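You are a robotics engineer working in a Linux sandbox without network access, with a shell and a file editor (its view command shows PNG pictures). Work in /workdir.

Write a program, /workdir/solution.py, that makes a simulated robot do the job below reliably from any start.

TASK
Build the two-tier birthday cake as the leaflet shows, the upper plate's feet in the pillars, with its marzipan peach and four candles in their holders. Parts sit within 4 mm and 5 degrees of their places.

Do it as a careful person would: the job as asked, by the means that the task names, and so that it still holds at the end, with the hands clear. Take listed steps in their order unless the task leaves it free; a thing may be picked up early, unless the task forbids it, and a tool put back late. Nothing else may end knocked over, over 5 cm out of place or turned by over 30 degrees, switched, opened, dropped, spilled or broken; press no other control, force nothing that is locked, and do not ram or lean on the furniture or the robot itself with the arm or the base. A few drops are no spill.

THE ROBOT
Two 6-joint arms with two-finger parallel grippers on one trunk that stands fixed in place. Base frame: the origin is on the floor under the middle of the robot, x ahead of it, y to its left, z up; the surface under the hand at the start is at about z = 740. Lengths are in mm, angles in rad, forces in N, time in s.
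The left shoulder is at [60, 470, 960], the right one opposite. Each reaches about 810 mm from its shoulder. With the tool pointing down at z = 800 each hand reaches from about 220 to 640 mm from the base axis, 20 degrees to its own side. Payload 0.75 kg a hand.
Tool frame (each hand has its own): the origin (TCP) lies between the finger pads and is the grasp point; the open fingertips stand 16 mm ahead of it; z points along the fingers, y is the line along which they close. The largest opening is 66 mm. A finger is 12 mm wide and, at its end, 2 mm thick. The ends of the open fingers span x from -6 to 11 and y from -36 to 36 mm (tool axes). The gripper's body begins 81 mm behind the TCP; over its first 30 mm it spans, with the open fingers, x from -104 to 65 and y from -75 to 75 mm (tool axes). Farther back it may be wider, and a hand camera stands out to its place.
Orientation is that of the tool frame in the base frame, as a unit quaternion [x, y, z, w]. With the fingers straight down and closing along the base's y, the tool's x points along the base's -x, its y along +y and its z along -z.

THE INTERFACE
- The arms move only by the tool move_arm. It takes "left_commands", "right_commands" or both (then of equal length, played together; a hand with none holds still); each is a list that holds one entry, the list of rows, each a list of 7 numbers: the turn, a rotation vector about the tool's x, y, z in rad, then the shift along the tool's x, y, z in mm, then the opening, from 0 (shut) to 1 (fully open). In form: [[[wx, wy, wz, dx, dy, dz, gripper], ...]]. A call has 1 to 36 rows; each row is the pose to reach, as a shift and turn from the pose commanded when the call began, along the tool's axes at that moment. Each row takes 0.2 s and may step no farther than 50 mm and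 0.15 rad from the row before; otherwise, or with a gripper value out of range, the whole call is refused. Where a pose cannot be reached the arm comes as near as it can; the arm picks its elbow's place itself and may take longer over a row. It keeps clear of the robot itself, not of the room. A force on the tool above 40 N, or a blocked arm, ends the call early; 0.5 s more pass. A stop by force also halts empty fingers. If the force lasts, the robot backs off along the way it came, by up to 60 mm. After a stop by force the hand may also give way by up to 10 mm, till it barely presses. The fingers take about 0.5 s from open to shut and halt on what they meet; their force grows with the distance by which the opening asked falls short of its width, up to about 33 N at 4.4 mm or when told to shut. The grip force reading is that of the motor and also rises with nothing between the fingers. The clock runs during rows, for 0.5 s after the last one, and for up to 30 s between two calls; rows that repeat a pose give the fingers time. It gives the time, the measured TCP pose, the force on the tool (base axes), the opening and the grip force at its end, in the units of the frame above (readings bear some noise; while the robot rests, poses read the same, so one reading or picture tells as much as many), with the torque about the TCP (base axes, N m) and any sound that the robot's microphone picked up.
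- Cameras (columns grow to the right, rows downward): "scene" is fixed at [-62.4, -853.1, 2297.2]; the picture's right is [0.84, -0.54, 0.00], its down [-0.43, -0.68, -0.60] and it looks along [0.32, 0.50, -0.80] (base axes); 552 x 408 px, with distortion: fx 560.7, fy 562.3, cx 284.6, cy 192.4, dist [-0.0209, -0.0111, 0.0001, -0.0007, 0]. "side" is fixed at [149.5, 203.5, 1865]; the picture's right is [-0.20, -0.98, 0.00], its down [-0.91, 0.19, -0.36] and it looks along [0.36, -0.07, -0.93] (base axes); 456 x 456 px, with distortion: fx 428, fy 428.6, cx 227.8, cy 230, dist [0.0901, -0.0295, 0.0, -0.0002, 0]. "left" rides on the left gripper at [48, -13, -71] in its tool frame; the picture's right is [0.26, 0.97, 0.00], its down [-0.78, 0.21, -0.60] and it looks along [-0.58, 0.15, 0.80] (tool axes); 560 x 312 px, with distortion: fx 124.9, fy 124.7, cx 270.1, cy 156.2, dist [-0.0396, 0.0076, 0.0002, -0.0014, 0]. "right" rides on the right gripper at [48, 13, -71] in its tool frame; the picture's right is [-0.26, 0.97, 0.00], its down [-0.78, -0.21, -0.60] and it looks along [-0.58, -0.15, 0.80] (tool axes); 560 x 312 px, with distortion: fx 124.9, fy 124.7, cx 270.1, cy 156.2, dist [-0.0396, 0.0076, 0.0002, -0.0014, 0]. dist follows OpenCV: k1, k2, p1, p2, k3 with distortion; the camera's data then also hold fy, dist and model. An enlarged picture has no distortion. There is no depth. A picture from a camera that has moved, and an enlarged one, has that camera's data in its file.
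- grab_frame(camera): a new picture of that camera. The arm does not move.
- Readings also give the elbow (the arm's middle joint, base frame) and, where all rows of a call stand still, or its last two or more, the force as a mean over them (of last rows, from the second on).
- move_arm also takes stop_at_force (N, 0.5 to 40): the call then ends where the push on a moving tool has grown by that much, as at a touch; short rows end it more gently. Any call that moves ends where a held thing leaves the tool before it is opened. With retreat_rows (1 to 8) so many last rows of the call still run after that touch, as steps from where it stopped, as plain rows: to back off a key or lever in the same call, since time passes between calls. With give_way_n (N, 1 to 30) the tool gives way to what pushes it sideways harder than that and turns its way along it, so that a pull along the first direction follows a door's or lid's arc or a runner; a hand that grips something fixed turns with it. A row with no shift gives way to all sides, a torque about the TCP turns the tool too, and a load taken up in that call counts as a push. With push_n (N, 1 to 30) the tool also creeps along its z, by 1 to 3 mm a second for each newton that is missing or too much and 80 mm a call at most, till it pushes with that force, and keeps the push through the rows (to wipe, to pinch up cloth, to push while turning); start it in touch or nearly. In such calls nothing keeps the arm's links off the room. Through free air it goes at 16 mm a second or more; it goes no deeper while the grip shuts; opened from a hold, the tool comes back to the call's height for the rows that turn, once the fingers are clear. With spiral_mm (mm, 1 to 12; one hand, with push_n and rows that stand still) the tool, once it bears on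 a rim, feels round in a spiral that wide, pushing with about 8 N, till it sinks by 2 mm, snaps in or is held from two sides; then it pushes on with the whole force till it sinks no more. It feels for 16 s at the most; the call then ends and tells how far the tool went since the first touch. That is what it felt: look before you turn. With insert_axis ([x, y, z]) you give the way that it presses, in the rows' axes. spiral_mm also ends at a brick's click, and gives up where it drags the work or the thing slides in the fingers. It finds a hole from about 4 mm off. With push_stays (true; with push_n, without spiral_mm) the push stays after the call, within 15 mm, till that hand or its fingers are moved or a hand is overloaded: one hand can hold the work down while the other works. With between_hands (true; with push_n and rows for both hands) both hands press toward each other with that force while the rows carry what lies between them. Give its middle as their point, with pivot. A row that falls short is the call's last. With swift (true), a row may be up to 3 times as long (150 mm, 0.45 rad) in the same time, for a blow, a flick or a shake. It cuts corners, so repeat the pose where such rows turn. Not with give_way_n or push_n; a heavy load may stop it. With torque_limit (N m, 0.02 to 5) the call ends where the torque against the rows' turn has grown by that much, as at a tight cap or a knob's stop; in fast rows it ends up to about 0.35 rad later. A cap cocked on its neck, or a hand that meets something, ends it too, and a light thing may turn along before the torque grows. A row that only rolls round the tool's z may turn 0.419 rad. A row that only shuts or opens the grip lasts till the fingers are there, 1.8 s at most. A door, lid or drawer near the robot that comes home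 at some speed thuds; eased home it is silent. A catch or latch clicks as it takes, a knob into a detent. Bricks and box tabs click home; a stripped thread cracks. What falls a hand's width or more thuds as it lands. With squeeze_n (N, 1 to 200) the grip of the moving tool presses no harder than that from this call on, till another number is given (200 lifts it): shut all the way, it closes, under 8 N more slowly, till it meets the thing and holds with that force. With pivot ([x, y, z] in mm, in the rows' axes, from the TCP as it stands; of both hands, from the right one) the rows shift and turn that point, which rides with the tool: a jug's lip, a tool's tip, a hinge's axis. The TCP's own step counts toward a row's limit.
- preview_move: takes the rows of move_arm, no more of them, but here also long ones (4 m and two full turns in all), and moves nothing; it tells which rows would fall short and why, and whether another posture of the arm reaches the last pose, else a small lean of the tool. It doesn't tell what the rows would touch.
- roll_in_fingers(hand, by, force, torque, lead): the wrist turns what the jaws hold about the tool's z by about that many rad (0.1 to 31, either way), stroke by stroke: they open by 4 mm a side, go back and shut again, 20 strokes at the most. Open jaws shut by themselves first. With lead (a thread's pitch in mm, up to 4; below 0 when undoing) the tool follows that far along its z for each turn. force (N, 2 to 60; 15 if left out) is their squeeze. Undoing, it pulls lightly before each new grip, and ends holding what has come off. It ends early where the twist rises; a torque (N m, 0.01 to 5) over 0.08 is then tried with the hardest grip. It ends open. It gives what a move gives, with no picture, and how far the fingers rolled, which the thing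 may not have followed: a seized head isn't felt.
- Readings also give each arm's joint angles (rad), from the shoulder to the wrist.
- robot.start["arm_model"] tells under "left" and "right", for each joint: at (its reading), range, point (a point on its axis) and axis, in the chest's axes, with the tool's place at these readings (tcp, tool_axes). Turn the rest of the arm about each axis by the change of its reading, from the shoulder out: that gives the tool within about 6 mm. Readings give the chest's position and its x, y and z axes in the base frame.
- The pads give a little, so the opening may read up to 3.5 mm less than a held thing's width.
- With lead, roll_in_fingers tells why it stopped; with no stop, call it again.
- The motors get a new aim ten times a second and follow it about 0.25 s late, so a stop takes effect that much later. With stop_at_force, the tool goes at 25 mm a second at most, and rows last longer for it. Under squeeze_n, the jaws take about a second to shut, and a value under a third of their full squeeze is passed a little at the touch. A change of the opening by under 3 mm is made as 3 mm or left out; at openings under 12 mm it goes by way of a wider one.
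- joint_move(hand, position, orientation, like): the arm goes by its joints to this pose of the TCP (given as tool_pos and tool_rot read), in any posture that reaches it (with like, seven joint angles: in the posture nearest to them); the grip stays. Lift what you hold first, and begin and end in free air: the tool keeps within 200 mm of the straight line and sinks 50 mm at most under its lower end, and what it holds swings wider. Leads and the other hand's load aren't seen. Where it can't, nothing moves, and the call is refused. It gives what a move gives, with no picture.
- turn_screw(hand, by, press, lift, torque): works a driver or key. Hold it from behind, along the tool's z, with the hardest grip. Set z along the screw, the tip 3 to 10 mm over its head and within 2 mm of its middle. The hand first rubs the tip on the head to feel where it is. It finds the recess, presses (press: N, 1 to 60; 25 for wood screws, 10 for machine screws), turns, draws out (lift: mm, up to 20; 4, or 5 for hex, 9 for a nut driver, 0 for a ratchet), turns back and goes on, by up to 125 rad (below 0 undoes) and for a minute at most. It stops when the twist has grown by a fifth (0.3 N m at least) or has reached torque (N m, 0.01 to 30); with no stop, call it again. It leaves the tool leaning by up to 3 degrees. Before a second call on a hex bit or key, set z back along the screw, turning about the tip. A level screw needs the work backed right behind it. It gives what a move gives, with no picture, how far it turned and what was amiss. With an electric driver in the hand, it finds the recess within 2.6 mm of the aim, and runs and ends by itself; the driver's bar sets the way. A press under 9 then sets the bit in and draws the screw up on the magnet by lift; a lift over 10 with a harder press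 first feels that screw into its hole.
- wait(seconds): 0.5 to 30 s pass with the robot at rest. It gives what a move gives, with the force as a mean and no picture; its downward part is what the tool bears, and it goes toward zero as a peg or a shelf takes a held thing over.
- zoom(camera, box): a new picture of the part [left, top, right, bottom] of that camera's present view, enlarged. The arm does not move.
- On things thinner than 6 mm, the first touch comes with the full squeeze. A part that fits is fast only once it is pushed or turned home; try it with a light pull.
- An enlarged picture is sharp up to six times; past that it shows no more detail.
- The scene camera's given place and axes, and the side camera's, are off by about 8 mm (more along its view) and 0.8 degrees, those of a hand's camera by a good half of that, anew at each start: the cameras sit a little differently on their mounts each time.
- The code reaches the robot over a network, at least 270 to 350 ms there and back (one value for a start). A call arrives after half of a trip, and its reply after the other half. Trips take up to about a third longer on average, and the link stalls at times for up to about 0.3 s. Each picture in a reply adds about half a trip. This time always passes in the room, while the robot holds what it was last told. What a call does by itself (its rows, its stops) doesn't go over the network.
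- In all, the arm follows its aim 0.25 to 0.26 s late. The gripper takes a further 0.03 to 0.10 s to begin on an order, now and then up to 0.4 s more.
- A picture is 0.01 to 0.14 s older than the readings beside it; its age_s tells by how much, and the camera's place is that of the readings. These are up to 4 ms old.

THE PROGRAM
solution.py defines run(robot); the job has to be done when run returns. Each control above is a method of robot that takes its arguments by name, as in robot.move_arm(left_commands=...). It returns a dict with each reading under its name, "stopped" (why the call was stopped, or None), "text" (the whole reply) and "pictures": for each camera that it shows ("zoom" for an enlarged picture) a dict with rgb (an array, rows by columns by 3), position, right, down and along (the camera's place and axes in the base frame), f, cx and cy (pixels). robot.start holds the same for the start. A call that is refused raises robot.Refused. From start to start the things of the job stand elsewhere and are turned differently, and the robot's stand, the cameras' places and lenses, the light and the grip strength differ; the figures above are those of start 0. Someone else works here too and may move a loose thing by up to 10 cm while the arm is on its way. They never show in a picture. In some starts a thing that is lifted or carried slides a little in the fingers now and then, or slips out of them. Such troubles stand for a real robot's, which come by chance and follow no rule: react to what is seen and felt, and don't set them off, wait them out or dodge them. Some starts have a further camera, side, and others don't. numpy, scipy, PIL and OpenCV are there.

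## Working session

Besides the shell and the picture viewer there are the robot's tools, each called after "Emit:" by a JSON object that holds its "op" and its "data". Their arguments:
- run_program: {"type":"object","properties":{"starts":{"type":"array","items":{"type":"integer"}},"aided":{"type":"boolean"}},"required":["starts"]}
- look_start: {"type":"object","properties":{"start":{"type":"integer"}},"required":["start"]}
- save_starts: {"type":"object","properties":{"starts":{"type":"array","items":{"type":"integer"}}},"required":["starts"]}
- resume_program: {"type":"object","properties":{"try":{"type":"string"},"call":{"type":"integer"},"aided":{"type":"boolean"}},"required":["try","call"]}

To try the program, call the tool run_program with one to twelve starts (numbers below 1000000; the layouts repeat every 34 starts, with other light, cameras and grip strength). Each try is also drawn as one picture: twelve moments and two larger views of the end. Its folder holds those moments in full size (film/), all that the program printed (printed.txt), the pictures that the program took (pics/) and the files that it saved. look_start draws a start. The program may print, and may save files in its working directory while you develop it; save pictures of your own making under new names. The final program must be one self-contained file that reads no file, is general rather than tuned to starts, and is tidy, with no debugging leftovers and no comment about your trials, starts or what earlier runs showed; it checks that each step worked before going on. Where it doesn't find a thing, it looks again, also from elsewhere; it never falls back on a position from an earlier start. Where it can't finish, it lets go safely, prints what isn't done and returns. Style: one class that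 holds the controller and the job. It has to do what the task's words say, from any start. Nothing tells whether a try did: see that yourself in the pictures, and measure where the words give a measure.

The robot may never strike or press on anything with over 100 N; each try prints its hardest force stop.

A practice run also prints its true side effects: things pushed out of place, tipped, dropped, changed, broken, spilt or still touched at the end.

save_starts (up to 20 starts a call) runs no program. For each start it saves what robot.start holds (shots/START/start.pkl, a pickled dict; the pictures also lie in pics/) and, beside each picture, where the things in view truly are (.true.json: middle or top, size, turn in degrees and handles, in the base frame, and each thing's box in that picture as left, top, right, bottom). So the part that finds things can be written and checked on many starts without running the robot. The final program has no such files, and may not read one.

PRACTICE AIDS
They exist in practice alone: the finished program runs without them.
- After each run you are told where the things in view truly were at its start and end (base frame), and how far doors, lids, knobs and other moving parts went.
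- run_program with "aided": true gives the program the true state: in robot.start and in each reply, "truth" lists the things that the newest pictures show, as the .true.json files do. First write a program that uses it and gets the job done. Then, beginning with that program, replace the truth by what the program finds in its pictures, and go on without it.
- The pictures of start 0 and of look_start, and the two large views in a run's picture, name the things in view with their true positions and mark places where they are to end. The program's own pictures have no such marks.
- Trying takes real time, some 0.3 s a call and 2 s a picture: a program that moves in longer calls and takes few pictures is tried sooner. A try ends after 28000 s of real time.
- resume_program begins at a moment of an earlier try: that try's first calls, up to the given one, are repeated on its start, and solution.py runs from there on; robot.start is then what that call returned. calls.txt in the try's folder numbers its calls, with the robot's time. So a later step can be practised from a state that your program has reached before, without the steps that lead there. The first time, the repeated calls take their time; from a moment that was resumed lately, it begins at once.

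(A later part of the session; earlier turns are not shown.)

```bash
cd /workdir; cat src/25_outline.py src/30_solids.py src/35_things.py
```

```text
# ---------------------------------------------------------------- outlines
# An outline is a table of points. Each row holds a place on an axis, the radius and phase round that axis as the
# camera sees it, whether the piece is a ball, a fixed normal (for straight edges) and the paint within.

GREEN, BLUE, RED, WARM, LIGHT, PALE, DARK, WHITE, BLANK = range(9)


def trace(paint, places, radius=0.0, phase=0.0, ball=False, normal=(0, 0, 0)):
    columns = np.broadcast_arrays(*np.transpose(places), radius, phase, ball, *normal, paint)
    return np.stack(columns, axis=1).astype(float)


def flanks(paint, heights, radii, count):
    """Both sides of a cylinder or cone."""
    places = np.repeat(np.linspace(*heights, count), 2)[:, None] * UP
    return trace(paint, places, np.repeat(np.linspace(*radii, count), 2), np.tile([0, np.pi], count))


def rim(paint, place, radius, count, half=0, ball=False):
    """A circle round the axis; half is 1 or -1 for the part that bounds the upper or lower end of a solid."""
    phase = (np.arange(count) + 0.5) / count * np.pi * (half or 2)
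    return trace(paint, place * UP if np.isscalar(place) else place, radius, phase, ball)


def border(paint, corners, spacing):
    """The straight edges of a flat shape with these corners."""
    sides = np.roll(corners, -1, axis=0) - corners
    facing = unit(np.cross(sides[0], sides[1]))
    return np.vstack([trace(paint, np.linspace(corner, corner + side, int(norm(side) / spacing) + 2)[1:-1],
                            normal=np.cross(unit(side), facing)) for corner, side in zip(corners, sides)])


def edged(*pieces):
    """An outline that also counts plain edges, for a thing whose colour is lost in shadow."""
    rows = np.vstack(pieces)
    return np.vstack([rows, np.c_[rows[:, :-1], np.full(len(rows), WHITE)]])


def tint(paint, logs):
    """How strongly logarithmic colours lean toward a paint."""
    red, green, blue = logs[..., 0], logs[..., 1], logs[..., 2]
    if paint == GREEN:
        return (green - np.maximum(red, blue) - 0.08) / 0.25
    if paint == BLUE:
        return (np.minimum(blue - red, 3 * (blue - green) + 0.3) - 0.2) / 0.25
    if paint == RED:
        return (red - green - 0.35) / 0.3
    return (red - blue - 0.25) / 0.3 if paint == WARM else blue / 0.5


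def contrast(paint, inner, outer):
    """How well the colours on both sides of an edge go with a thing of that paint, up to 1."""
    step = inner - outer
    if paint in (WHITE, BLANK):
        edge = np.tanh((np.abs(step[..., 2]) + np.abs(step[..., 2] - step[..., 0])) ** 2 / 0.1)
        return edge if paint == WHITE else -edge
    if paint == LIGHT:
        return np.tanh(step[..., 0] / 0.3)
    if paint in (PALE, DARK):
        return np.tanh(step[..., 2] / (0.3 if paint == PALE else -0.25)).clip(-0.3)
    return tint(paint, inner).clip(0, 1) - tint(paint, outer).clip(0, 1)


def agreement(shape, view, frames, width, excused=0.0):
    """For each pose, the share of the outline that the view shows within that width. What lies outside of the picture
    does not count, up to the excused share."""
    eye = np.einsum("nji,nj->ni", frames[:, :3, :3], view.pose[:3, 3] - frames[:, :3, 3])
    sight_line = unit(shape[:, :3] - eye[:, None])
    away, steep = unit(sight_line * [1, 1, 0]), sight_line[..., 2:]
    level = np.sqrt(1 - steep ** 2)
    aside, upward = away[..., [1, 0, 2]] * [-1, 1, 0], level * UP - steep * away
    radius, ball, paints = shape[:, 3:4], shape[:, 5:6] > 0, shape[:, 9]
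    cos, sin = np.cos(shape[:, 4:5]), np.sin(shape[:, 4:5])
    points = shape[:, :3] + radius * (cos * aside + sin * np.where(ball, upward, -np.sign(steep) * away))
    normals = np.where(radius > 0, np.where(ball, 1, np.abs(steep) + 1e-3) * cos * aside + sin * upward, shape[:, 6:9])
    weights = np.where((np.abs(sin) < 1e-6) & (radius > 0), level, norm(normals)[..., None])[..., 0]
    normals = unit(normals)
    depth = np.where(radius > 0, np.minimum(width, 0.8 * radius), width)
    inner, outer = colours_at(view, outward(frames, np.array([points - depth * normals, points + width * normals])))
    count = len(shape) * (1 - np.minimum(np.isnan(inner[..., 0]).mean(axis=1), excused))
    return sum(np.nansum(weights[:, own] * contrast(paint, inner[:, own], outer[:, own]), axis=1)
               for paint in set(paints) for own in [paints == paint]) / count


def varied(frames, changes, pivot):
    """The poses, each shifted and turned by its change; the turn is about the point at the pivot's height."""
    axes = (Rotation.from_rotvec(changes[:, 3:]) * Rotation.from_matrix(frames[:, :3, :3])).as_matrix()
    return pose(axes, frames[:, :3, 3] + changes[:, :3] + pivot * (frames[:, :3, 2] - axes[:, :, 2]))


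def fit_outline(shape, views, frames, spread, pivot=0.0, finest=0.5, keep_range=False, doubt=lambda frames: 0):
    """The pose, bred from the given ones, in which the outline agrees best with the views; and how well with each.
    A third of each brood varies freely, a third by differences of good poses and a third along a line of sight."""
    random = np.random.default_rng(len(views))
    frames = np.reshape(frames, (-1, 4, 4))
    for scale in np.geomspace(1, 0.015, 18):
        if len(frames) < 100:
            count = int(60 + 170 * scale)
            parents, better, worse = (random.choice(frames[:len(frames) // part + 1], (3, count)) for part in (1, 2, 1))
            parents[1] = better[1] @ np.linalg.inv(worse[1]) @ parents[1]
            changes = random.normal(size=(3, count, 6)) * random.uniform(0.3, 1.3, (3, count, 1))
            changes *= np.reshape([scale, scale / 4, np.sqrt(scale)], (3, 1, 1))
            lines = unit(outward(frames[0], pivot * UP) - random.choice([view.pose[:3, 3] for view in views], count))
            changes[2] = np.c_[lines, np.cross(lines, frames[0, :3, 2])] * np.repeat(changes[2, :, :2], 3, axis=1)
            if keep_range:
                changes[..., :3] -= (changes[..., :3] @ lines[0])[..., None] * lines[0]
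            frames = np.concatenate([frames, varied(parents.reshape(-1, 4, 4), changes.reshape(-1, 6) * spread, pivot)])
        widths = [max(0.7 * scale * spread[0], finest, 1.5 / scale_at(view, frames[0, :3, 3])) for view in views]
        shares = sum(agreement(shape, view, frames, width) for view, width in zip(views, widths))
        frames = frames[np.argsort(doubt(frames) - shares)[:int(15 + 25 * scale)]]
    return frames[0], np.ravel([agreement(shape, view, frames[:1], width, 0.5) for view, width in zip(views, widths)])


def triangulate(shape, views, frame, ends, pivot):
    """Refines the pose of a thing with ends at these heights in each view by itself, since two cameras never agree
    quite, and joins what they see across the thing. Returns the pose and the share of the outline in each view."""
    ends = np.outer(ends, UP)
    terms, values, shares = [0.1 * np.eye(3)], [np.zeros((3, 2))], []
    for view in views:
        seen, share = fit_outline(shape, [view], frame, [1.2] * 3 + [0.05] * 3, pivot, keep_range=True)
        terms.append(sight_axes(view, frame[:3, 3]) * [[1.0], [0.3]] * np.clip(4 * share[0] - 0.4, 0, 1))
        values.append(terms[-1] @ (outward(seen, ends) - outward(frame, ends)).T)
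        shares.append(share[0])
    low, high = outward(frame, ends) + np.linalg.lstsq(np.vstack(terms), np.vstack(values), rcond=None)[0].T
    axes = swing(frame[:3, 2], unit(high - low)) @ frame[:3, :3]
    return pose(axes, low - axes @ ends[0]), np.array(shares)

# ---------------------------------------------------------------- solids

def box(x, y, z):
    return Record(pose=pose(np.eye(3), np.mean([x, y, z], axis=1)), half=np.ptp([x, y, z], axis=1) / 2)


def drum(radius, z):
    return Record(pose=pose(np.eye(3), np.mean(z) * UP), half=np.array([radius, np.ptp(z) / 2]))


def ball(radius, z):
    return Record(pose=pose(np.eye(3), z * UP), half=np.array([radius]))


def placed(frame, solids):
    return [Record(pose=frame @ solid.pose, half=solid.half) for solid in solids]


def distance_from(solid, points):
    local = np.abs(inward(solid.pose, points))
    if len(solid.half) == 1:
        return norm(local) - solid.half[0]
    if len(solid.half) == 2:
        local = np.stack([np.hypot(local[..., 0], local[..., 1]), local[..., 2]], axis=-1)
    beyond = local - solid.half
    return norm(np.maximum(beyond, 0)) + np.minimum(beyond.max(axis=-1), 0)


def distance_to(solids, points):
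    return np.min([distance_from(solid, points) for solid in solids], axis=0)


def finger_points(gap, stroke=0.0):
    """Points on the fingers in the tool frame, and on their way if they shut by a stroke."""
    z, along_x, along_y, side = grid([FINGERTIP, 11, 6, 0, -7, -15, -24, -36, -52, -66],
                                     [0, 0.5, 1], [0, 0.5, 1], [-1, 1])
    low = np.interp(z, [-60, -52, FINGERTIP], [-20, -27, -1.7])
    high = np.interp(z, [-60, -52, -36, FINGERTIP], [20, 28, 19, 8.3])
    inner = (gap - stroke) / 2 + 0.087 * (FINGERTIP - z)
    outer = gap / 2 + np.minimum(1.2 + 0.46 * (FINGERTIP - z), 27.5)
    return np.c_[low + along_x * (high - low), side * (inner + along_y * (outer - inner)), z]


def hand_beads(gap, stroke=0.0):
    """Balls, as place and radius, on the fingers, their rail, the two camera housings and the wrist."""
    housing = [[x, y, z] for x, z in ((-100, -96), (-114, -120), (-75, -140), (-60, -115), (-80, -105), (-38, -95))
               for y in (-25, 0, 25)]
    points = np.vstack([finger_points(gap, stroke), housing,
                        np.transpose(grid([-20, 20], np.linspace(-76, 76, 9), [-73, -103])),
                        np.transpose(grid([42, 63], [-21, 0, 21], [-71, -92])),
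                        np.transpose(grid([-35, 35], [-30, 0, 30], [-135, -165, -200, -230]))])
    return np.c_[points, 0.04 * (FINGERTIP - points[:, 2])]


def arm_solids(arm, q, gap):
    """The arm as an obstacle to the other one."""
    elbow, wrist, _ = links(arm, q)
    tips, roots = gap / 2 + 10, gap / 2 + 28
    hand = [box((-10, 13), (-tips, tips), (-10, FINGERTIP)), box((-27, 28), (-roots, roots), (-73, -15)),
            box((-25, 25), (-76, 76), (-103, -70)), box((-114, 63), (-25, 25), (-140, -71)),
            box((-35, 35), (-30, 30), (-230, -100))]
    if arm.load:
        hand += placed(arm.load.pose, SOLIDS[arm.load.kind])
    forearm = pose(upright(unit(wrist - elbow)), elbow)
    return placed(tool_pose(arm, q), hand) + placed(forearm, [drum(40, (0, FOREARM))])


def clearance(arm, q, beads, solids):
    """For each posture, how far the arm and the beads at its tool stay from the solids, and the hand from the arm.
    The beads count as larger toward a solid that is thin enough to pass between them."""
    elbow, wrist, _ = links(arm, q)
    tools, points, radii = tool_pose(arm, q), beads[:, :3], beads[:, 3]
    forearm = wrist[:, None] + np.linspace(0, 1, 7)[:, None] * (elbow - wrist)[:, None]
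    wings = outward(tools, [[-114, 0, -120], [-75, 0, -140], [0, 76, -103], [0, -76, -103]])
    room = np.minimum(norm(wings[:, :, None] - forearm[:, None, 1:]).min(axis=(1, 2)) - 45, AMPLE)
    groups = [(outward(tools, points[part]), radii[part]) for part in (points[:, 2] > -60, points[:, 2] <= -60)]
    for cloud, sizes in groups + [(forearm, 36.0)]:
        middle = cloud.mean(axis=1)
        extent = np.max(norm(cloud[:1] - middle[:1, None]) + sizes, initial=0)
        for solid in solids:
            swell = max(15 - solid.half[0], 0) * np.minimum(sizes / 5, 1) ** 2
            near = distance_from(solid, middle) - extent - np.max(swell) < np.where(room > -4, room, -np.inf)
            room[near] = np.minimum(room[near], (distance_from(solid, cloud[near]) - sizes - swell).min(axis=1))
    return room


def route(arm, start, goal, room_at, random):
    """Postures that lead from start to goal in straight joint moves with room to spare; None if none is found."""
    ends = room_at(np.array([start, goal]))

    def clear(q):
        spare = [end - 2 + 0.1 * norm((q - fixed) * LEVERS) for end, fixed in zip(ends, (start, goal))]
        return room_at(q) >= np.minimum(np.minimum(*spare), AMPLE - 5)

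    for wander in (0.15, 0.3, 0.6):
        nodes = start + np.clip(random.uniform(-0.5, 1.5, (120, 1)), 0, 1) * (goal - start)
        nodes += wander * random.uniform(0.1, 1, (120, 1)) * (random.normal(size=(120, 6)) - [0, 1.5, 0.5, 0, 0, 0])
        nodes = np.clip(nodes, arm.lowest + 0.1, arm.highest - 0.1)
        nodes = np.vstack([start, goal, nodes[clear(nodes)]])
        lengths = norm((nodes[:, None] - nodes) * LEVERS) + 50
        tried = set()
        for _ in range(150):
            before = dijkstra(lengths, indices=1, return_predecessors=True)[1]
            if before[0] < 0:
                break
            path = [0]
            while path[-1] != 1:
                path.append(before[path[-1]])
            for a, b in set(zip(path, path[1:])) - tried:
                tried.add((a, b))
                if not clear(np.linspace(nodes[a], nodes[b], int(lengths[a, b] / 12))).all():
                    lengths[a, b] = lengths[b, a] = 0
                    break
            else:
                return nodes[path]
    return None


# ---------------------------------------------------------------- the things of the job
# Cakes and blocks have their origin in the middle of their top, the leaflet in the middle of its lower edge, and a
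# part on its axis at the height where it rests in its seat.

FEET = ring(60, 4, np.pi / 4)
LEAFLET_LEAN = pose(turn(1, 0.49), np.zeros(3))
SOLIDS = {
    "table": [box((-500, 1500), (-1500, 1500), (-200, 0))],
    "stand": [box((-500, 180), (-1500, 1500), (0, 95)), box((-500, 130), (-1500, 1500), (0, 200))],
    "unknown": [box((200, 1500), (-1500, 1500), (0, 150)), box((680, 1500), (-1500, 150), (0, 300)),
                box((-500, 1500), (620, 1500), (0, 900))],
    "room": [box((385, 900), (-1500, 1500), (-200, 900)), box((-900, 900), (590, 900), (-200, 900))],
    "large cake": [drum(116, (-82, -69)), drum(96, (-82, 1))],
    "small cake": [drum(48, (-45, 0)), drum(73, (-49, -44))],
    "riser": [drum(42, (-93, -85)), drum(29, (-93, -49))],
    "pillar block": [box((-50, 50), (-50, 50), (-40, 0))],
    "candle block": [box((-115, 115), (-45, 45), (-26, 0))],
    "leaflet": placed(LEAFLET_LEAN, [box((0, 150), (-215, 215), (0, 300))]),
    "pillar": [drum(10.5, (0, 50)), drum(6, (-64, 0))],
    "peach": [ball(13, 12.5), drum(2.3, (-18, 0))],
    "holder": [drum(8, (0, 13)), drum(2.3, (-18, 0))],
    "candle": [drum(3, (0, 62))],
}

SPIKE = [((-17.5, -14.5), (1.0, 2.1), 3), ((-13, -2), (2.3, 2.3), 7)]
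SQUARE = ring(np.sqrt(2), 4, np.pi / 4)
OUTLINES = {
    "large cake": np.vstack([rim(WARM, 0.0, 92, 16, 1), rim(WARM, -66.0, 92, 16, -1)]),
    "small cake": np.vstack([rim(WARM, 0.0, 45, 16, 1), rim(WARM, -42.0, 45, 16, -1)]),
    "plate": np.vstack([rim(PALE, -45.0, 73.2, 72)] + [rim(DARK, foot - 45 * UP, 5.0, 16) for foot in FEET]),
    "pillar block": np.vstack([border(paint, SQUARE * 50, 12) for paint in (WARM, LIGHT)]),
    "candle block": np.vstack([border(paint, SQUARE * [115, 45, 0], 18) for paint in (WARM, LIGHT)]),
    "leaflet": border(LIGHT, outward(LEAFLET_LEAN, SQUARE[:, ::-1] * [0, 210, 150] + 150 * UP), 15),
    "pillar": np.vstack([flanks(WHITE, (-63, -58), (3.4, 5.6), 2), flanks(WHITE, (-55, -3), (6, 6), 14),
                         flanks(WHITE, (1, 4), (10.5, 10.5), 2), flanks(WHITE, (10, 36), (8, 8), 6),
                         flanks(WHITE, (43, 49), (10.5, 10.5), 3), rim(WHITE, -64.0, 3, 3, -1),
                         rim(WHITE, 0.0, 10.5, 8, -1), rim(WHITE, 50.0, 10.5, 12), rim(DARK, 50.0, 6.3, 12)]),
    "peach": np.vstack([flanks(WHITE, *piece) for piece in SPIKE]
                       + [rim(WHITE, -18.0, 0.8, 2, -1), rim(RED, 12.5, 13.0, 32, ball=True),
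                          flanks(GREEN, (26.5, 29), (1.5, 1.7), 3), rim(GREEN, 29.5, 1.7, 4, 1)]),
    "holder": edged(*[flanks(GREEN, *piece) for piece in SPIKE], rim(GREEN, -18.0, 0.8, 2, -1),
                    flanks(GREEN, (1, 9.5), (7.3, 7.3), 6), rim(GREEN, 0.0, 7.3, 10, -1), rim(GREEN, 13.0, 8.4, 12, 1),
                    rim(DARK, 13.0, 4.6, 8)),
    "candle": np.vstack([edged(rim(BLUE, 0.0, 2.4, 8, -1), flanks(BLUE, (1.5, 10), (2.7, 2.7), 6),
                               flanks(BLUE, (14, 54), (2.7, 2.7), 12), flanks(BLUE, (56.5, 59.5), (2.6, 1.3), 4),
                               rim(BLUE, 60.0, 1.1, 3, 1)), flanks(BLANK, (-8, -2), (2.7, 2.7), 7)]),
}

# middle and girth: height and radius of the part's body; ends: its lowest and highest point; rest: tilt and height of
# its middle when it lies on the table; slender: long enough for its tilt to be seen well; seats: its places on its
# cake; depth: how deep it goes in; drop and spare: how far above its seat it is let go, and by how much the fingers
# open; grips: height and width of a place to hold it, how far the fingers reach past its axis and, if they do not shut
# square to that, their skew; force: the squeeze in N.
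PARTS = {
    "pillar": Record(paint=WHITE, middle=28.0, girth=8.0, ends=(-64, 50), rest=(np.pi / 2, 10.5), slender=True,
                     cake="large cake", seats=FEET, depth=64.0, drop=38.0, spare=9.0,
                     grips=[(28.0, 16.0, 8.0)], force=200),
    "peach": Record(paint=RED, middle=12.5, girth=13.0, ends=(-18, 26), rest=(1.25, 13.0), slender=False,
                    cake="small cake", seats=np.zeros((1, 3)), depth=18.0, drop=5.0, spare=8.0,
                    grips=[(12.5, 26.0, 8.0), (12.5, 26.0, 5.5, 0.2), (12.5, 26.0, 6.5, 0.5)], force=4),
    "holder": Record(paint=GREEN, middle=6.5, girth=7.5, ends=(-18, 13), rest=(np.pi / 2, 7.5), slender=False,
                     cake="small cake", seats=ring(31, 4), depth=18.0, drop=8.5, spare=6.0,
                     grips=[(7.0, 15.0, 6.0), (9.5, 15.0, 5.0), (-8.0, 4.6, 3.5), (-2.5, 31.0, 5.5, np.pi / 2)],
                     force=200),
    "candle": Record(paint=BLUE, middle=40.0, girth=3.0, ends=(0, 60), rest=(np.pi / 2, 3.0), slender=True,
                     cake="small cake", seats=ring(31, 4, height=2.0), depth=11.0, drop=2.5, spare=8.0,
                     grips=[(44.0, 6.0, 7.0), (44.0, 6.0, 3.5)], force=200),
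}
STEPS = ("pillar", "small cake", "peach", "holder", "candle")
HEADINGS = np.radians(np.arange(-180, 180, 6.0))
# The blocks: the height of their top, the turn after which they look the same, and the parts that come in them.
BLOCKS = {
    "candle block": Record(top=766.0, period=2 * np.pi, kind="candle",
                           places=np.array([[45.0 * k - 88, 25, -20] for k in range(4)])),
    "pillar block": Record(top=780.0, period=np.pi / 2, kind="pillar", places=25 * SQUARE + 30 * UP),
}


def standing(kind, place):
    """A coarse outline of what shows above a surface of a part that stands in it at that place."""
    rows = OUTLINES[kind] + np.pad(place, (0, 7))
    return rows[rows[:, 2] >= 0][::3]


def grasps(height, width, bite, skew=0.0):
    """The tool poses in a part's frame that hold it at one place, in rows of one slope and roll; and for each row a
    liking for work at a seat and for laying the part on the table."""
    slopes = np.radians(np.arange(-85, 86, 10.0)) if skew < 1.5 else 0.0
    slope, roll, lean = grid(slopes, [0, np.pi], np.unique([-skew, skew]))
    depth = np.clip((bite - 5 * np.abs(np.sin(slope))) / np.cos(slope), 0, 7)
    pads = np.c_[np.full(len(slope), PAD_MIDDLE), np.zeros(len(slope)), FINGERTIP - depth]
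    axes = turn(2, HEADINGS) @ (turn(0, lean) @ attitude(0.0, slope, roll))[:, None]
    return Record(tools=pose(axes, height * UP - np.einsum("nmij,nj->nmi", axes, pads)), width=width, bite=bite,
                  liking=0.1 * (bite - 7) - 0.06 * roll - 0.2 * np.abs(slope - 0.5) - 0.3 * skew,
                  for_table=0.1 * (bite - 7) - 0.5 * slope ** 2 - 0.1 * skew)


def rate(arm, tools, width, spare, solids, floor=TABLE - 2.5, lift=LIFT):
    """How well the arm can hold a thing at each tool pose, come there along its fingers and leave upward (below 0: not
    at all); and the postures there, behind and above."""
    stages = np.stack([tools, backed(tools, STANDOFF), shifted(tools, lift * UP)], axis=-3)
    q = np.array([posture(arm, stages, bend) for bend in (1, -1)])
    easy = np.minimum(ease(arm, q).min(axis=-1), 0.8 - np.ptp(q, axis=-2).max(axis=-1))
    hand = hand_beads(width + spare, spare)
    lowest = (tools[..., 2, :3] @ hand[:, :3].T).min(axis=-1) + tools[..., 2, 3]
    room = np.where((easy > 0) & (lowest > floor), AMPLE, -np.inf)
    for stage in (THERE, BEHIND, ABOVE):
        good = room > -2
        room[good] = np.minimum(room[good], clearance(arm, q[good][:, stage], hand, solids))
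    scores = np.where(room > -2, np.minimum((room + 2) / 10, 1) * (0.7 + easy.clip(0, 0.3)), -1.0)
    return scores.max(axis=0), np.where((scores[0] >= scores[1])[..., None, None], q[0], q[1])


def under_plate(hand, reach, height, slope, gap):
    """A tool pose in the small cake's frame, rolled to one hand (1) or the other (-1), with the lower fingertip that
    far from the plate's middle and that high over its underside. The slope is in degrees."""
    axes = attitude(0.0, np.radians(slope), hand * np.pi / 2)
    return pose(axes, [-reach, 0, height - TIER] - axes @ [PAD_MIDDLE, -hand * gap / 2, FINGERTIP])


def load_beads(load):
    """What a hand holds as a row of balls in the tool frame."""
    return np.array([[*outward(solid.pose, offset * UP), solid.half[0]]
                     for solid in placed(load.pose, SOLIDS[load.kind])
                     for offset in np.linspace(-1, 1, 5) * max(solid.half[-1] - solid.half[0], 0)])


def hulls(part):
    """Points round each piece of a part."""
    return [outward(solid.pose, np.vstack([ring(solid.half[0] + 1, 12, 0, end * solid.half[-1]) for end in (-1, 1)]))
            for solid in placed(part.pose, SOLIDS[part.kind])]


def middle_of(part):
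    return outward(part.pose, PARTS[part.kind].middle * UP)
```

```bash
cd /workdir; cat src/40_motion.py; cat dev.py mk.py build.py lg.sh
```

```text
class CakeBuilder:
    """Controls the robot and builds the cake. A step that goes wrong raises RuntimeError and is tried anew."""

    def __init__(self, robot):
        self.robot = robot
        self.reading = robot.start
        self.random = np.random.default_rng(0)
        self.lenses = {name: as_view(name, picture, stated_pose(picture))
                       for name, picture in robot.start["pictures"].items()}
        self.arms = {name: self.new_arm(name, side) for name, side in (("left", -1), ("right", 1))}
        self.places = {name: pose(np.eye(3), TABLE * UP) for name in ("table", "stand", "unknown")}
        self.parts = [Record(kind=kind, pose=None, sure=False, seat=None, slot=slot, misses=0)
                      for kind in PARTS for slot in range(len(PARTS[kind].seats))]

    def new_arm(self, name, side):
        model = self.robot.start["arm_model"][name]
        lowest, highest = np.array(model["range"])[JOINTS].T
        tool, camera = self.read_pose(name), self.lenses[name].pose
        mount = pose(tool[:3, :3].T @ camera[:3, :3], CAMERA * [1, side, 1])
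        return Record(name=name, side=side, lowest=lowest, highest=highest,
                      shoulder=np.add(model["point"][1], np.round(self.reading["chest position"])),
                      mount=mount, camera_shift=(camera - tool @ mount)[:3, 3],
                      errors=np.zeros(len(ARM_SPREAD)), bias=np.zeros(6), friction=FRICTION.copy(),
                      command=np.array(model["at"])[JOINTS], opening=WIDEST, load=None, way_out=None)

    # ------------------------------------------------------------ readings

    def read_pose(self, name):
        return pose(Rotation.from_quat(self.reading[name + "_tool_rot"]).as_matrix(), self.reading[name + "_tool_pos"])

    def joints(self, arm, picture=None):
        """Motor angles: the coarse joint readings, refined by the read pose of the tool or by that of a picture."""
        q = np.array(self.reading[arm.name + "_joint angles"])[JOINTS]
        read, weight = self.read_pose(arm.name), np.r_[[4.0] * 3, [900.0] * 3]
        if picture is not None:
            read, weight = shifted(stated_pose(picture), -arm.camera_shift) @ np.linalg.inv(arm.mount), 8 * weight
        frames = links(arm, q + np.vstack([np.zeros(6), 1e-4 * np.eye(6)]))[2]
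        slope = np.array([difference(frame, frames[0]) * weight / 1e-4 for frame in frames[1:]]).T
        miss = difference(read, frames[0]) * weight
        return q + np.linalg.solve(slope.T @ slope + np.eye(6) / 0.0006 ** 2, slope.T @ miss)

    def tool(self, arm):
        return tool_pose(arm, self.joints(arm))

    def gap(self, arm):
        return self.reading[arm.name + "_finger_gap"]

    def other(self, arm):
        return self.arms["left" if arm.name == "right" else "right"]

    def nearest_arm(self, point):
        return min(self.arms.values(), key=lambda arm: norm(point - arm.shoulder))

    def carrier(self):
        """The arm that holds something, if any."""
        return next((arm for arm in self.arms.values() if arm.load), None)

    def solids(self, *without):
        """All that stands about, but for the named things and the given parts."""
        things = [(name, frame) for name, frame in self.places.items() if name not in without]
        things += [(part.kind, part.pose) for part in self.parts
                   if part.pose is not None and not any(part is left for left in without)]
        return [solid for name, frame in things for solid in placed(frame, SOLIDS[name])]

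    def neighbour(self, arm):
        """The other arm as an obstacle."""
        other = self.other(arm)
        return arm_solids(other, self.joints(other), self.gap(other))

    # ------------------------------------------------------------ motion

    def lead(self, arm, q, way):
        """The command that brings the joints to q against their friction and weight."""
        return q + droop(arm, q) + arm.bias + way * arm.friction

    def send(self, arm, command, splits=3):
        """Commands motor angles. A move that is refused is tried in halves."""
        frame = links(arm, command)[2]
        try:
            self.reading = self.robot.joint_move(hand=arm.name, position=frame[:3, 3].tolist(),
                                                 orientation=Rotation.from_matrix(frame[:3, :3]).as_quat().tolist(),
                                                 like=np.insert(command, 2, 0.0).tolist())
        except self.robot.Refused as refusal:
            if not splits:
                raise RuntimeError(f"the {arm.name} arm would not move: {refusal}") from refusal
            for goal in ((arm.command + command) / 2, command):
                self.send(arm, goal, splits - 1)
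        arm.command = command

    def step(self, arm, q, learn=True):
        """A short, exact move. Takes up the joints' slack first, and learns from where they come to rest."""
        start = self.joints(arm)
        way = np.clip((q - start) / SCATTER, -1, 1)
        taut = self.lead(arm, start, 0.7 * way)
        if np.max((taut - arm.command) * way) > 0.008:
            self.send(arm, taut)
        self.send(arm, self.lead(arm, q, way))
        if learn and not self.reading["stopped"]:
            miss = np.clip(q - self.joints(arm), -0.012, 0.012)
            arm.bias += 0.4 * miss
            arm.friction = np.clip(arm.friction + 0.1 * miss * way, 0.6 * FRICTION, 1.5 * FRICTION)

    def relax(self, arm):
        """Takes the strain off the joints, so that the arm stays where it is."""
        self.send(arm, self.lead(arm, self.joints(arm), 0.0))

    def glide(self, arm, goal, stride=15.0, within=np.inf, learn=True):
        """Moves the tool in a straight line, and again where it ends farther off than allowed."""
        start = self.tool(arm)
        change = difference(goal, start)
        count = max(int(max(norm(change[:3]) / stride, norm(change[3:]) / 0.15) + 0.8), 1)
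        path = posture(arm, np.array([nudged(start, change * (k + 1) / count) for k in range(count)]),
                       np.sign(arm.command[4]))
        if ease(arm, path).min() < -0.1 or np.abs(np.diff(np.vstack([self.joints(arm), path]), axis=0)).max() > 0.8:
            raise RuntimeError(f"the {arm.name} arm cannot follow the line")
        for q in path:
            self.step(arm, q, learn)
            self.check_move(arm)
        for _ in range(3):
            if norm((goal - self.tool(arm))[:3, 3] * [1, 1, 0.7]) > within and not self.reading["stopped"]:
                self.step(arm, path[-1], learn)

    def check_move(self, arm):
        if self.reading["stopped"] and "left the tool" not in self.reading["stopped"]:
            raise RuntimeError(self.reading["stopped"])
        if arm.load and not self.holds(arm):
            raise RuntimeError(f"the {arm.load.kind} slipped out of the {arm.name} hand")

    def holds(self, arm):
        return self.gap(arm) > max(arm.load.width - 9, 1.0)

    def travel(self, arm, goal):
        """Moves the arm to a posture, round whatever is in the way."""
        solids, beads = self.solids() + self.neighbour(arm), hand_beads(self.gap(arm))
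        if arm.load:
            beads = np.vstack([beads, load_beads(arm.load)])
        path = route(arm, self.joints(arm), goal, lambda q: clearance(arm, q, beads, solids), self.random)
        if path is None:
            raise RuntimeError(f"the {arm.name} arm has no free way")
        for start, end in zip(path, path[1:]):
            for q in np.linspace(start, end, int(norm((end - start) * LEVERS) / 300) + 2)[1:]:
                self.send(arm, self.lead(arm, q, np.clip((q - self.joints(arm)) / SCATTER, -1, 1)))
                self.check_move(arm)

    def park(self, arm):
        """Takes the arm out of the other one's way, unless it has to keep the small cake level."""
        q = posture(arm, pose(attitude(0.2 * arm.side, 1.1), [350, -400 * arm.side, 1040]))
        if np.abs(q - self.joints(arm)).max() > 0.1 and (not arm.load or arm.load.kind in PARTS):
            self.travel(arm, q)
            self.relax(arm)

    def grip(self, arm, opening, force=200):
        """Moves the fingers while the arm stands still."""
        if opening == arm.opening:
            return
        arm.opening = opening
        rows = [[0, 0, 0, 0, 0, 0, opening / WIDEST]] * 3
        self.reading = self.robot.move_arm(**{arm.name + "_commands": [rows]}, squeeze_n=force)
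        if self.reading["stopped"]:
            self.send(arm, arm.command)

    # ------------------------------------------------------------ cameras

    def camera_pose(self, camera, q=None, errors=None):
        if camera not in self.arms:
            return self.lenses[camera].pose
        arm = self.arms[camera]
        errors = arm.errors if errors is None else errors
        return tool_pose(arm, self.joints(arm) if q is None else q, errors) @ nudged(arm.mount, errors[13:])

    def look(self, camera, point, margin):
        """A new view, enlarged to a margin round the point as far as the camera sees it."""
        lens, frame = self.lenses[camera], self.camera_pose(camera)
        pixels = project(lens, point + margin * ring(1.0, 8)[:, :2] @ across(unit(point - frame[:3, 3])), frame)
        size = np.array(lens.rgb.shape[1::-1])
        pixels = pixels.clip(0, size)
        span = size * np.clip((np.ptp(pixels, axis=0) / size).max(), 1 / 6, 0.9)
        corner = np.clip((pixels.min(axis=0) + pixels.max(axis=0) - span) / 2, 0, size - span)
        picture = self.robot.zoom(camera=camera, box=np.r_[corner, corner + span].tolist())["pictures"]["zoom"]
        q = self.joints(self.arms[camera], picture) if camera in self.arms else None
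        view = as_view(camera, picture, self.camera_pose(camera, q))
        view.joints = q
        return view

    def vantage(self, arm, point, size, distances, slopes, cost=None, others=None):
        """Takes the hand's camera to a place from which a thing of that size is in plain view. The cost of a place
        may depend on the posture, the line of sight and its length; others stands in for the other arm."""
        count, draw = 12000, self.random.uniform
        lines = attitude(bearing(point - arm.shoulder) + draw(-2.2, 2.2, count), draw(*slopes, count))[..., 2]
        aims = unit(np.c_[draw(-0.55, 0.05, count), draw(-0.7, 0.7, count) - 0.15 * arm.side, np.ones(count)])
        lengths = draw(*distances, count)
        axes = upright(lines) @ turn(2, draw(-np.pi, np.pi, count)) @ np.swapaxes(upright(aims), 1, 2)
        eye, lens = arm.mount[:3, 3] + arm.errors[13:16], self.lenses[arm.name]
        q = posture(arm, pose(axes, point - lengths[:, None] * lines - axes @ eye), self.random.choice([-1, 1], count))
        beside = np.arccos((aims @ unit(finger_points(self.gap(arm)) - eye).T).max(axis=1))
        rims = eye + (aims * lengths[:, None])[:, None] + ring(size, 8)
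        good = ((ease(arm, q) > 0.03) & (beside > np.maximum(size / lengths, 0.15))
                & in_picture(lens, project(lens, rims, arm.mount), 8).all(axis=1))
        q, lines, lengths = q[good], lines[good], lengths[good]
        costs = norm((q - self.joints(arm)) * LEVERS) / 1000 + (cost(q, lines, lengths) if cost else 0)
        solids = self.solids() + (self.neighbour(arm) if others is None else others)
        beams = point - (lengths[:, None] * np.linspace(0.1, 0.8, 20))[..., None] * lines[:, None]
        costs += 2 * np.any([distance_from(solid, beams).min(axis=1) < 3
                             for solid in solids if distance_from(solid, point) > 3], axis=0)
        for batch in np.array_split(q[np.argsort(costs)], 12):
            free = batch[clearance(arm, batch, hand_beads(self.gap(arm)), solids) > AMPLE - 5]
            if len(free):
                self.travel(arm, free[0])
                self.relax(arm)
                return
        raise RuntimeError(f"the {arm.name} camera finds no place to look from")

import sys,pickle,time,traceback,copy,os
from cake import *
import cake
np.set_printoptions(precision=2,suppress=True,linewidth=200)
R=np.radians
def fmt(F,mid=0): return f"{outward(F,mid*UP).round(1).tolist()} t{np.degrees(angle_between(F[:3,2],UP)):.1f}@{np.degrees(bearing(F[:3,2])):.0f}"
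class Count:
    def __init__(s,r,n=0): s.r=r;s.n=n;s.start=r.start;s.Refused=r.Refused
    def __getattr__(s,k):
        def f(**a):
            s.n+=1;r=getattr(s.r,k)(**a)
            if r.get('stopped'): print(f'  #{s.n} STOP',r['stopped'][:110])
            for w in ('thud','click','crack','sound'):
                if w in r['text']: print(f'  #{s.n} SOUND',[l for l in r['text'].split('\n') if w in l][0][:100]);break
            if 'truth' in r: s.truth=r['truth']
            return r
        return f
class Dev(CakeBuilder):
    def __init__(s,robot,run=None):
        if run:
            s.__dict__.update(pickle.load(open(f'/workdir/runs/{run}','rb')));s.robot=Count(robot,s.calls);s.views=[];s.reading=robot.start;s.t0=time.time();s.fits=[];return
        s.t0=time.time();s.views=[];s.tag='';s.fits=[]
        super().__init__(Count(robot))
        s.L,s.R=s.arms['left'],s.arms['right']
    def p(s,*a): print(f'#{getattr(getattr(s,"robot",0),"n",0)} v{len(s.views)}',*a,flush=True)
    def look(s,*a,**k):
        v=super().look(*a,**k);f=sys._getframe(1)
        while f.f_code.co_name in('both_views','close_views','<listcomp>'): f=f.f_back
        v.id=len(s.views);w=copy.copy(v);w.rgb=v.rgb.round().astype(np.uint8);w.logs=None;w.tag=s.tag or f.f_code.co_name;w.tools={n:s.tool(a) for n,a in s.arms.items()};w.gaps={n:s.gap(a) for n,a in s.arms.items()};s.views.append(w)
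        return v
    def both_views(s,*a):
        V=super().both_views(*a)
        for v in V: s.views[v.id].pose=v.pose
        return V
    def adjust(s,S):
        s.mis=super().adjust(S);s.nS=len(S);return s.mis
    def calibrate(s):
        try: super().calibrate()
        finally: s.p('calibrated',s.nS,round(s.mis,2),[s.places[n][:2,3] for n in HOLES])
    def match(s,part,views,frames,*a,**k):
        F,sh=super().match(part,views,frames,*a,**k);m=PARTS[part.kind].middle;f=sys._getframe(1)
        while f.f_code.co_name[0]=='<': f=f.f_back
        s.fits.append((part.kind,[v.id for v in views],F,frames if np.ndim(frames)==2 else None,f.f_code.co_name))
        s.p(f' f{len(s.fits)-1}',f.f_code.co_name,part.kind,fmt(F,m),sh,'d',(outward(F,m*UP)-outward(frames,m*UP)).round(1) if np.ndim(frames)==2 else 'global');return F,sh
    def track(s,n,*a):
        o=s.places[n]
        try: return super().track(n,*a)
        finally: s.p(' track',n,difference(s.places[n],o)[[0,1,2,5]]*[1,1,1,57.3],last[0])
    def sight_seat(s,k,i):
        o=s.seat(k,i);del hist[:];t=super().sight_seat(k,i);s.p(' seat slid',(s.seat(k,i)-o)[:2,3].round(1),'trims',*t.round(1),np.ravel(hist));return t
    def pick(s,t):
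        T=t.part.pose@t.tool
        s.p('PICK',t.part.kind,t.arm.name,fmt(t.part.pose,PARTS[t.part.kind].middle),f'worth {t.worth:.2f} w{t.width} slope {np.degrees(np.arcsin(-T[2,2])):.0f} inpart {np.degrees(np.arcsin(-t.tool[2,2])):.0f} head {np.degrees(bearing(T[:3,2])):.0f} camup {t.tool[2,0]>0}')
        try: super().pick(t)
        finally: s.p(' gap',s.gap(t.arm),s.reading[t.arm.name+'_grip_force'])
    def shove(s,p,w):
        s.p('SHOVE',p.kind,fmt(p.pose,PARTS[p.kind].middle));s.mark();super().shove(p,w)
    def study(s,p):
        if sys._getframe(1).f_code.co_name=='shove': s.p(' pushed to',middle_of(p))
        super().study(p)
    def insert(s,arm,index,Q):
        T=tool_pose(arm,Q[0]);s.p('INSERT',arm.load.kind,index,f'head {np.degrees(bearing(T[:3,2])):.0f}',s.seat(arm.load.kind,index)[:3,3],Q[0])
        super().insert(arm,index,Q);s.mark()
    def release(s,arm,*a):
        s.p(' release',fmt(s.tool(arm)@arm.load.pose));super().release(arm,*a)
    def glide(s,arm,goal,*a,**k):
        super().glide(arm,goal,*a,**k)
        if k.get('learn')==False or k.get('within',9)<1: s.p('  at',(s.tool(arm)-goal)[:3,3].round(1),np.degrees(norm(difference(goal,s.tool(arm))[3:])).round(1))
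    def send(s,arm,c,n=3):
        if n==2: s.p('  split')
        try: super().send(arm,c,n)
        except RuntimeError:
            q=s.joints(arm);P=links(arm,np.linspace(q,c,21))[2][:,:3,3];u=unit(P[-1]-P[0])
            s.p('REFUSED',arm.name,q,'->',c,P[0],P[-1],'sink',round(min(P[0,2],P[-1,2])-P[:,2].min()),'off',round(norm(np.cross(P-P[0],u)).max()),'other',s.joints(s.other(arm)));raise
    def mark(s):
        s.calls=s.robot.n;pickle.dump({k:v for k,v in s.__dict__.items() if k not in('robot','views','fits')},open(f'm{s.calls}.pkl','wb'));s.p('MARK',round(time.time()-s.t0),'s cpu',round(time.process_time()))
    def save(s,name='state.pkl'):
        s.calls=s.robot.n;pickle.dump({k:v for k,v in s.__dict__.items() if k!='robot'},open(name,'wb'))
    def survey(s):
        super().survey();s.p('surveyed',{n:s.places[n][:2,3].round(1).tolist() for n in (*BLOCKS,'leaflet')});s.mark()
    def plate_way(s,arm):
        w=super().plate_way(arm);s.p('PLATE',w.hand,f'head {np.degrees(bearing(w.side[:3,0])):.0f}->{np.degrees(bearing(w.end[:3,0])):.0f} twist {np.degrees(w.twist):.0f} worth {w.worth:.2f}',w.side[:3,3]);return w
    def clasp_plate(s,arm,side,h,r):
        super().clasp_plate(arm,side,h,r);s.p(' clasp reach',round(r,1),s.gap(arm),s.reading[arm.name+'_grip_force'])
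    def sight_plate(s,cam,g,sp):
        F=super().sight_plate(cam,g,sp);s.fits.append(('small cake',[len(s.views)-1],F,None,'plate'));s.p(f' f{len(s.fits)-1} plate',fmt(F,-49),'in tool',inward(s.tool(s.L),outward(F,-49*UP)),difference(F,g)*[1,1,1,57,57,57],last[0]);return F
    def stack(s):
        w=s.stacked();super().stack()
        if not w: s.mark()
    budget=1
    def attempt(s,step,*a):
        try: step(*a);return True
        except (RuntimeError,ValueError,s.robot.Refused) as e:
            s.p('SETBACK',repr(e)[:150],[f.name for f in traceback.extract_tb(e.__traceback__) if 'dev.py' not in f.filename][1:]);s.budget-=1
            s.mark()
            if s.budget<=0: raise SystemExit
    def go(s,f=None):
        try: (f or s.build)()
        except SystemExit: pass
        except Exception: print(traceback.format_exc()[-900:])
        s.mark();s.save()
last=[0];hist=[];_fit=cake.fit_outline
def _spy(*a,**k):
    r=_fit(*a,**k);last[0]=r[1];hist.append(r[1]);return r
cake.fit_outline=_spy
def quiet():
    "everything goes to log.txt; only the last lines are printed"
    import atexit
    sys.stdout=open('log.txt','w')
def tail():
    sys.stdout.flush();sys.stdout=sys.__stdout__
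import inspect as _i,textwrap as _t
def variant(name,a,b):
    src=_t.dedent(_i.getsource(getattr(CakeBuilder,name)));assert a in src;g=dict(vars(cake));exec(src.replace(a,b),g);return g[name]
def once(name,f):
    old=getattr(CakeBuilder,name)
    def w(*a,**k): setattr(CakeBuilder,name,old);return f(*a,**k)
    setattr(CakeBuilder,name,w)
def drills(s):
    k=int(round(s.reading['left_tool_pos'][0]*10))%3;print('DRILL',k)
    if k==0: once('plate_way',variant('plate_way','(0.9 if twist','(-0.9 if twist'))
    if k==1: once('lower_plate',variant('lower_plate','    for height, play in','    load.tries=3;raise RuntimeError("drill")\n    for height, play in'))
import sys
st=repr(sys.argv[1]+'.pkl') if sys.argv[1]!='-' else 'None';extra=sys.argv[3] if len(sys.argv)>3 else 's.go()'
open('/workdir/solution.py','w').write(f'''import sys,os,contextlib; sys.path.insert(0,'/workdir')
from dev import *
def run(robot):
    with contextlib.redirect_stdout(open('log.txt','w')):
        s=Dev(robot,{st});s.budget={sys.argv[2]};{extra}
    print(*[l for l in open('log.txt') if 'SETBACK' in l or 'Error' in l or 'built' in l or 'Not in' in l])
''')
import glob,sys
t=''.join(open(f).read() for f in sorted(glob.glob('/workdir/src/*.py')))
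open('/workdir/cake.py','w').write(t)
compile(t,'cake.py','exec')
#!/bin/bash
# lg.sh RUN FROM TO [grep -v pattern]
awk -v a=$2 -v b=$3 '{n=$1;sub("#","",n); if(n+0>=a && n+0<=b) print}' runs/$1/log.txt | grep -v "split\|MARK${4:+\\|$4}" | sed 's/RuntimeError//; s/ v[0-9]* / /; s/  */ /g' | cut -c1-140
```

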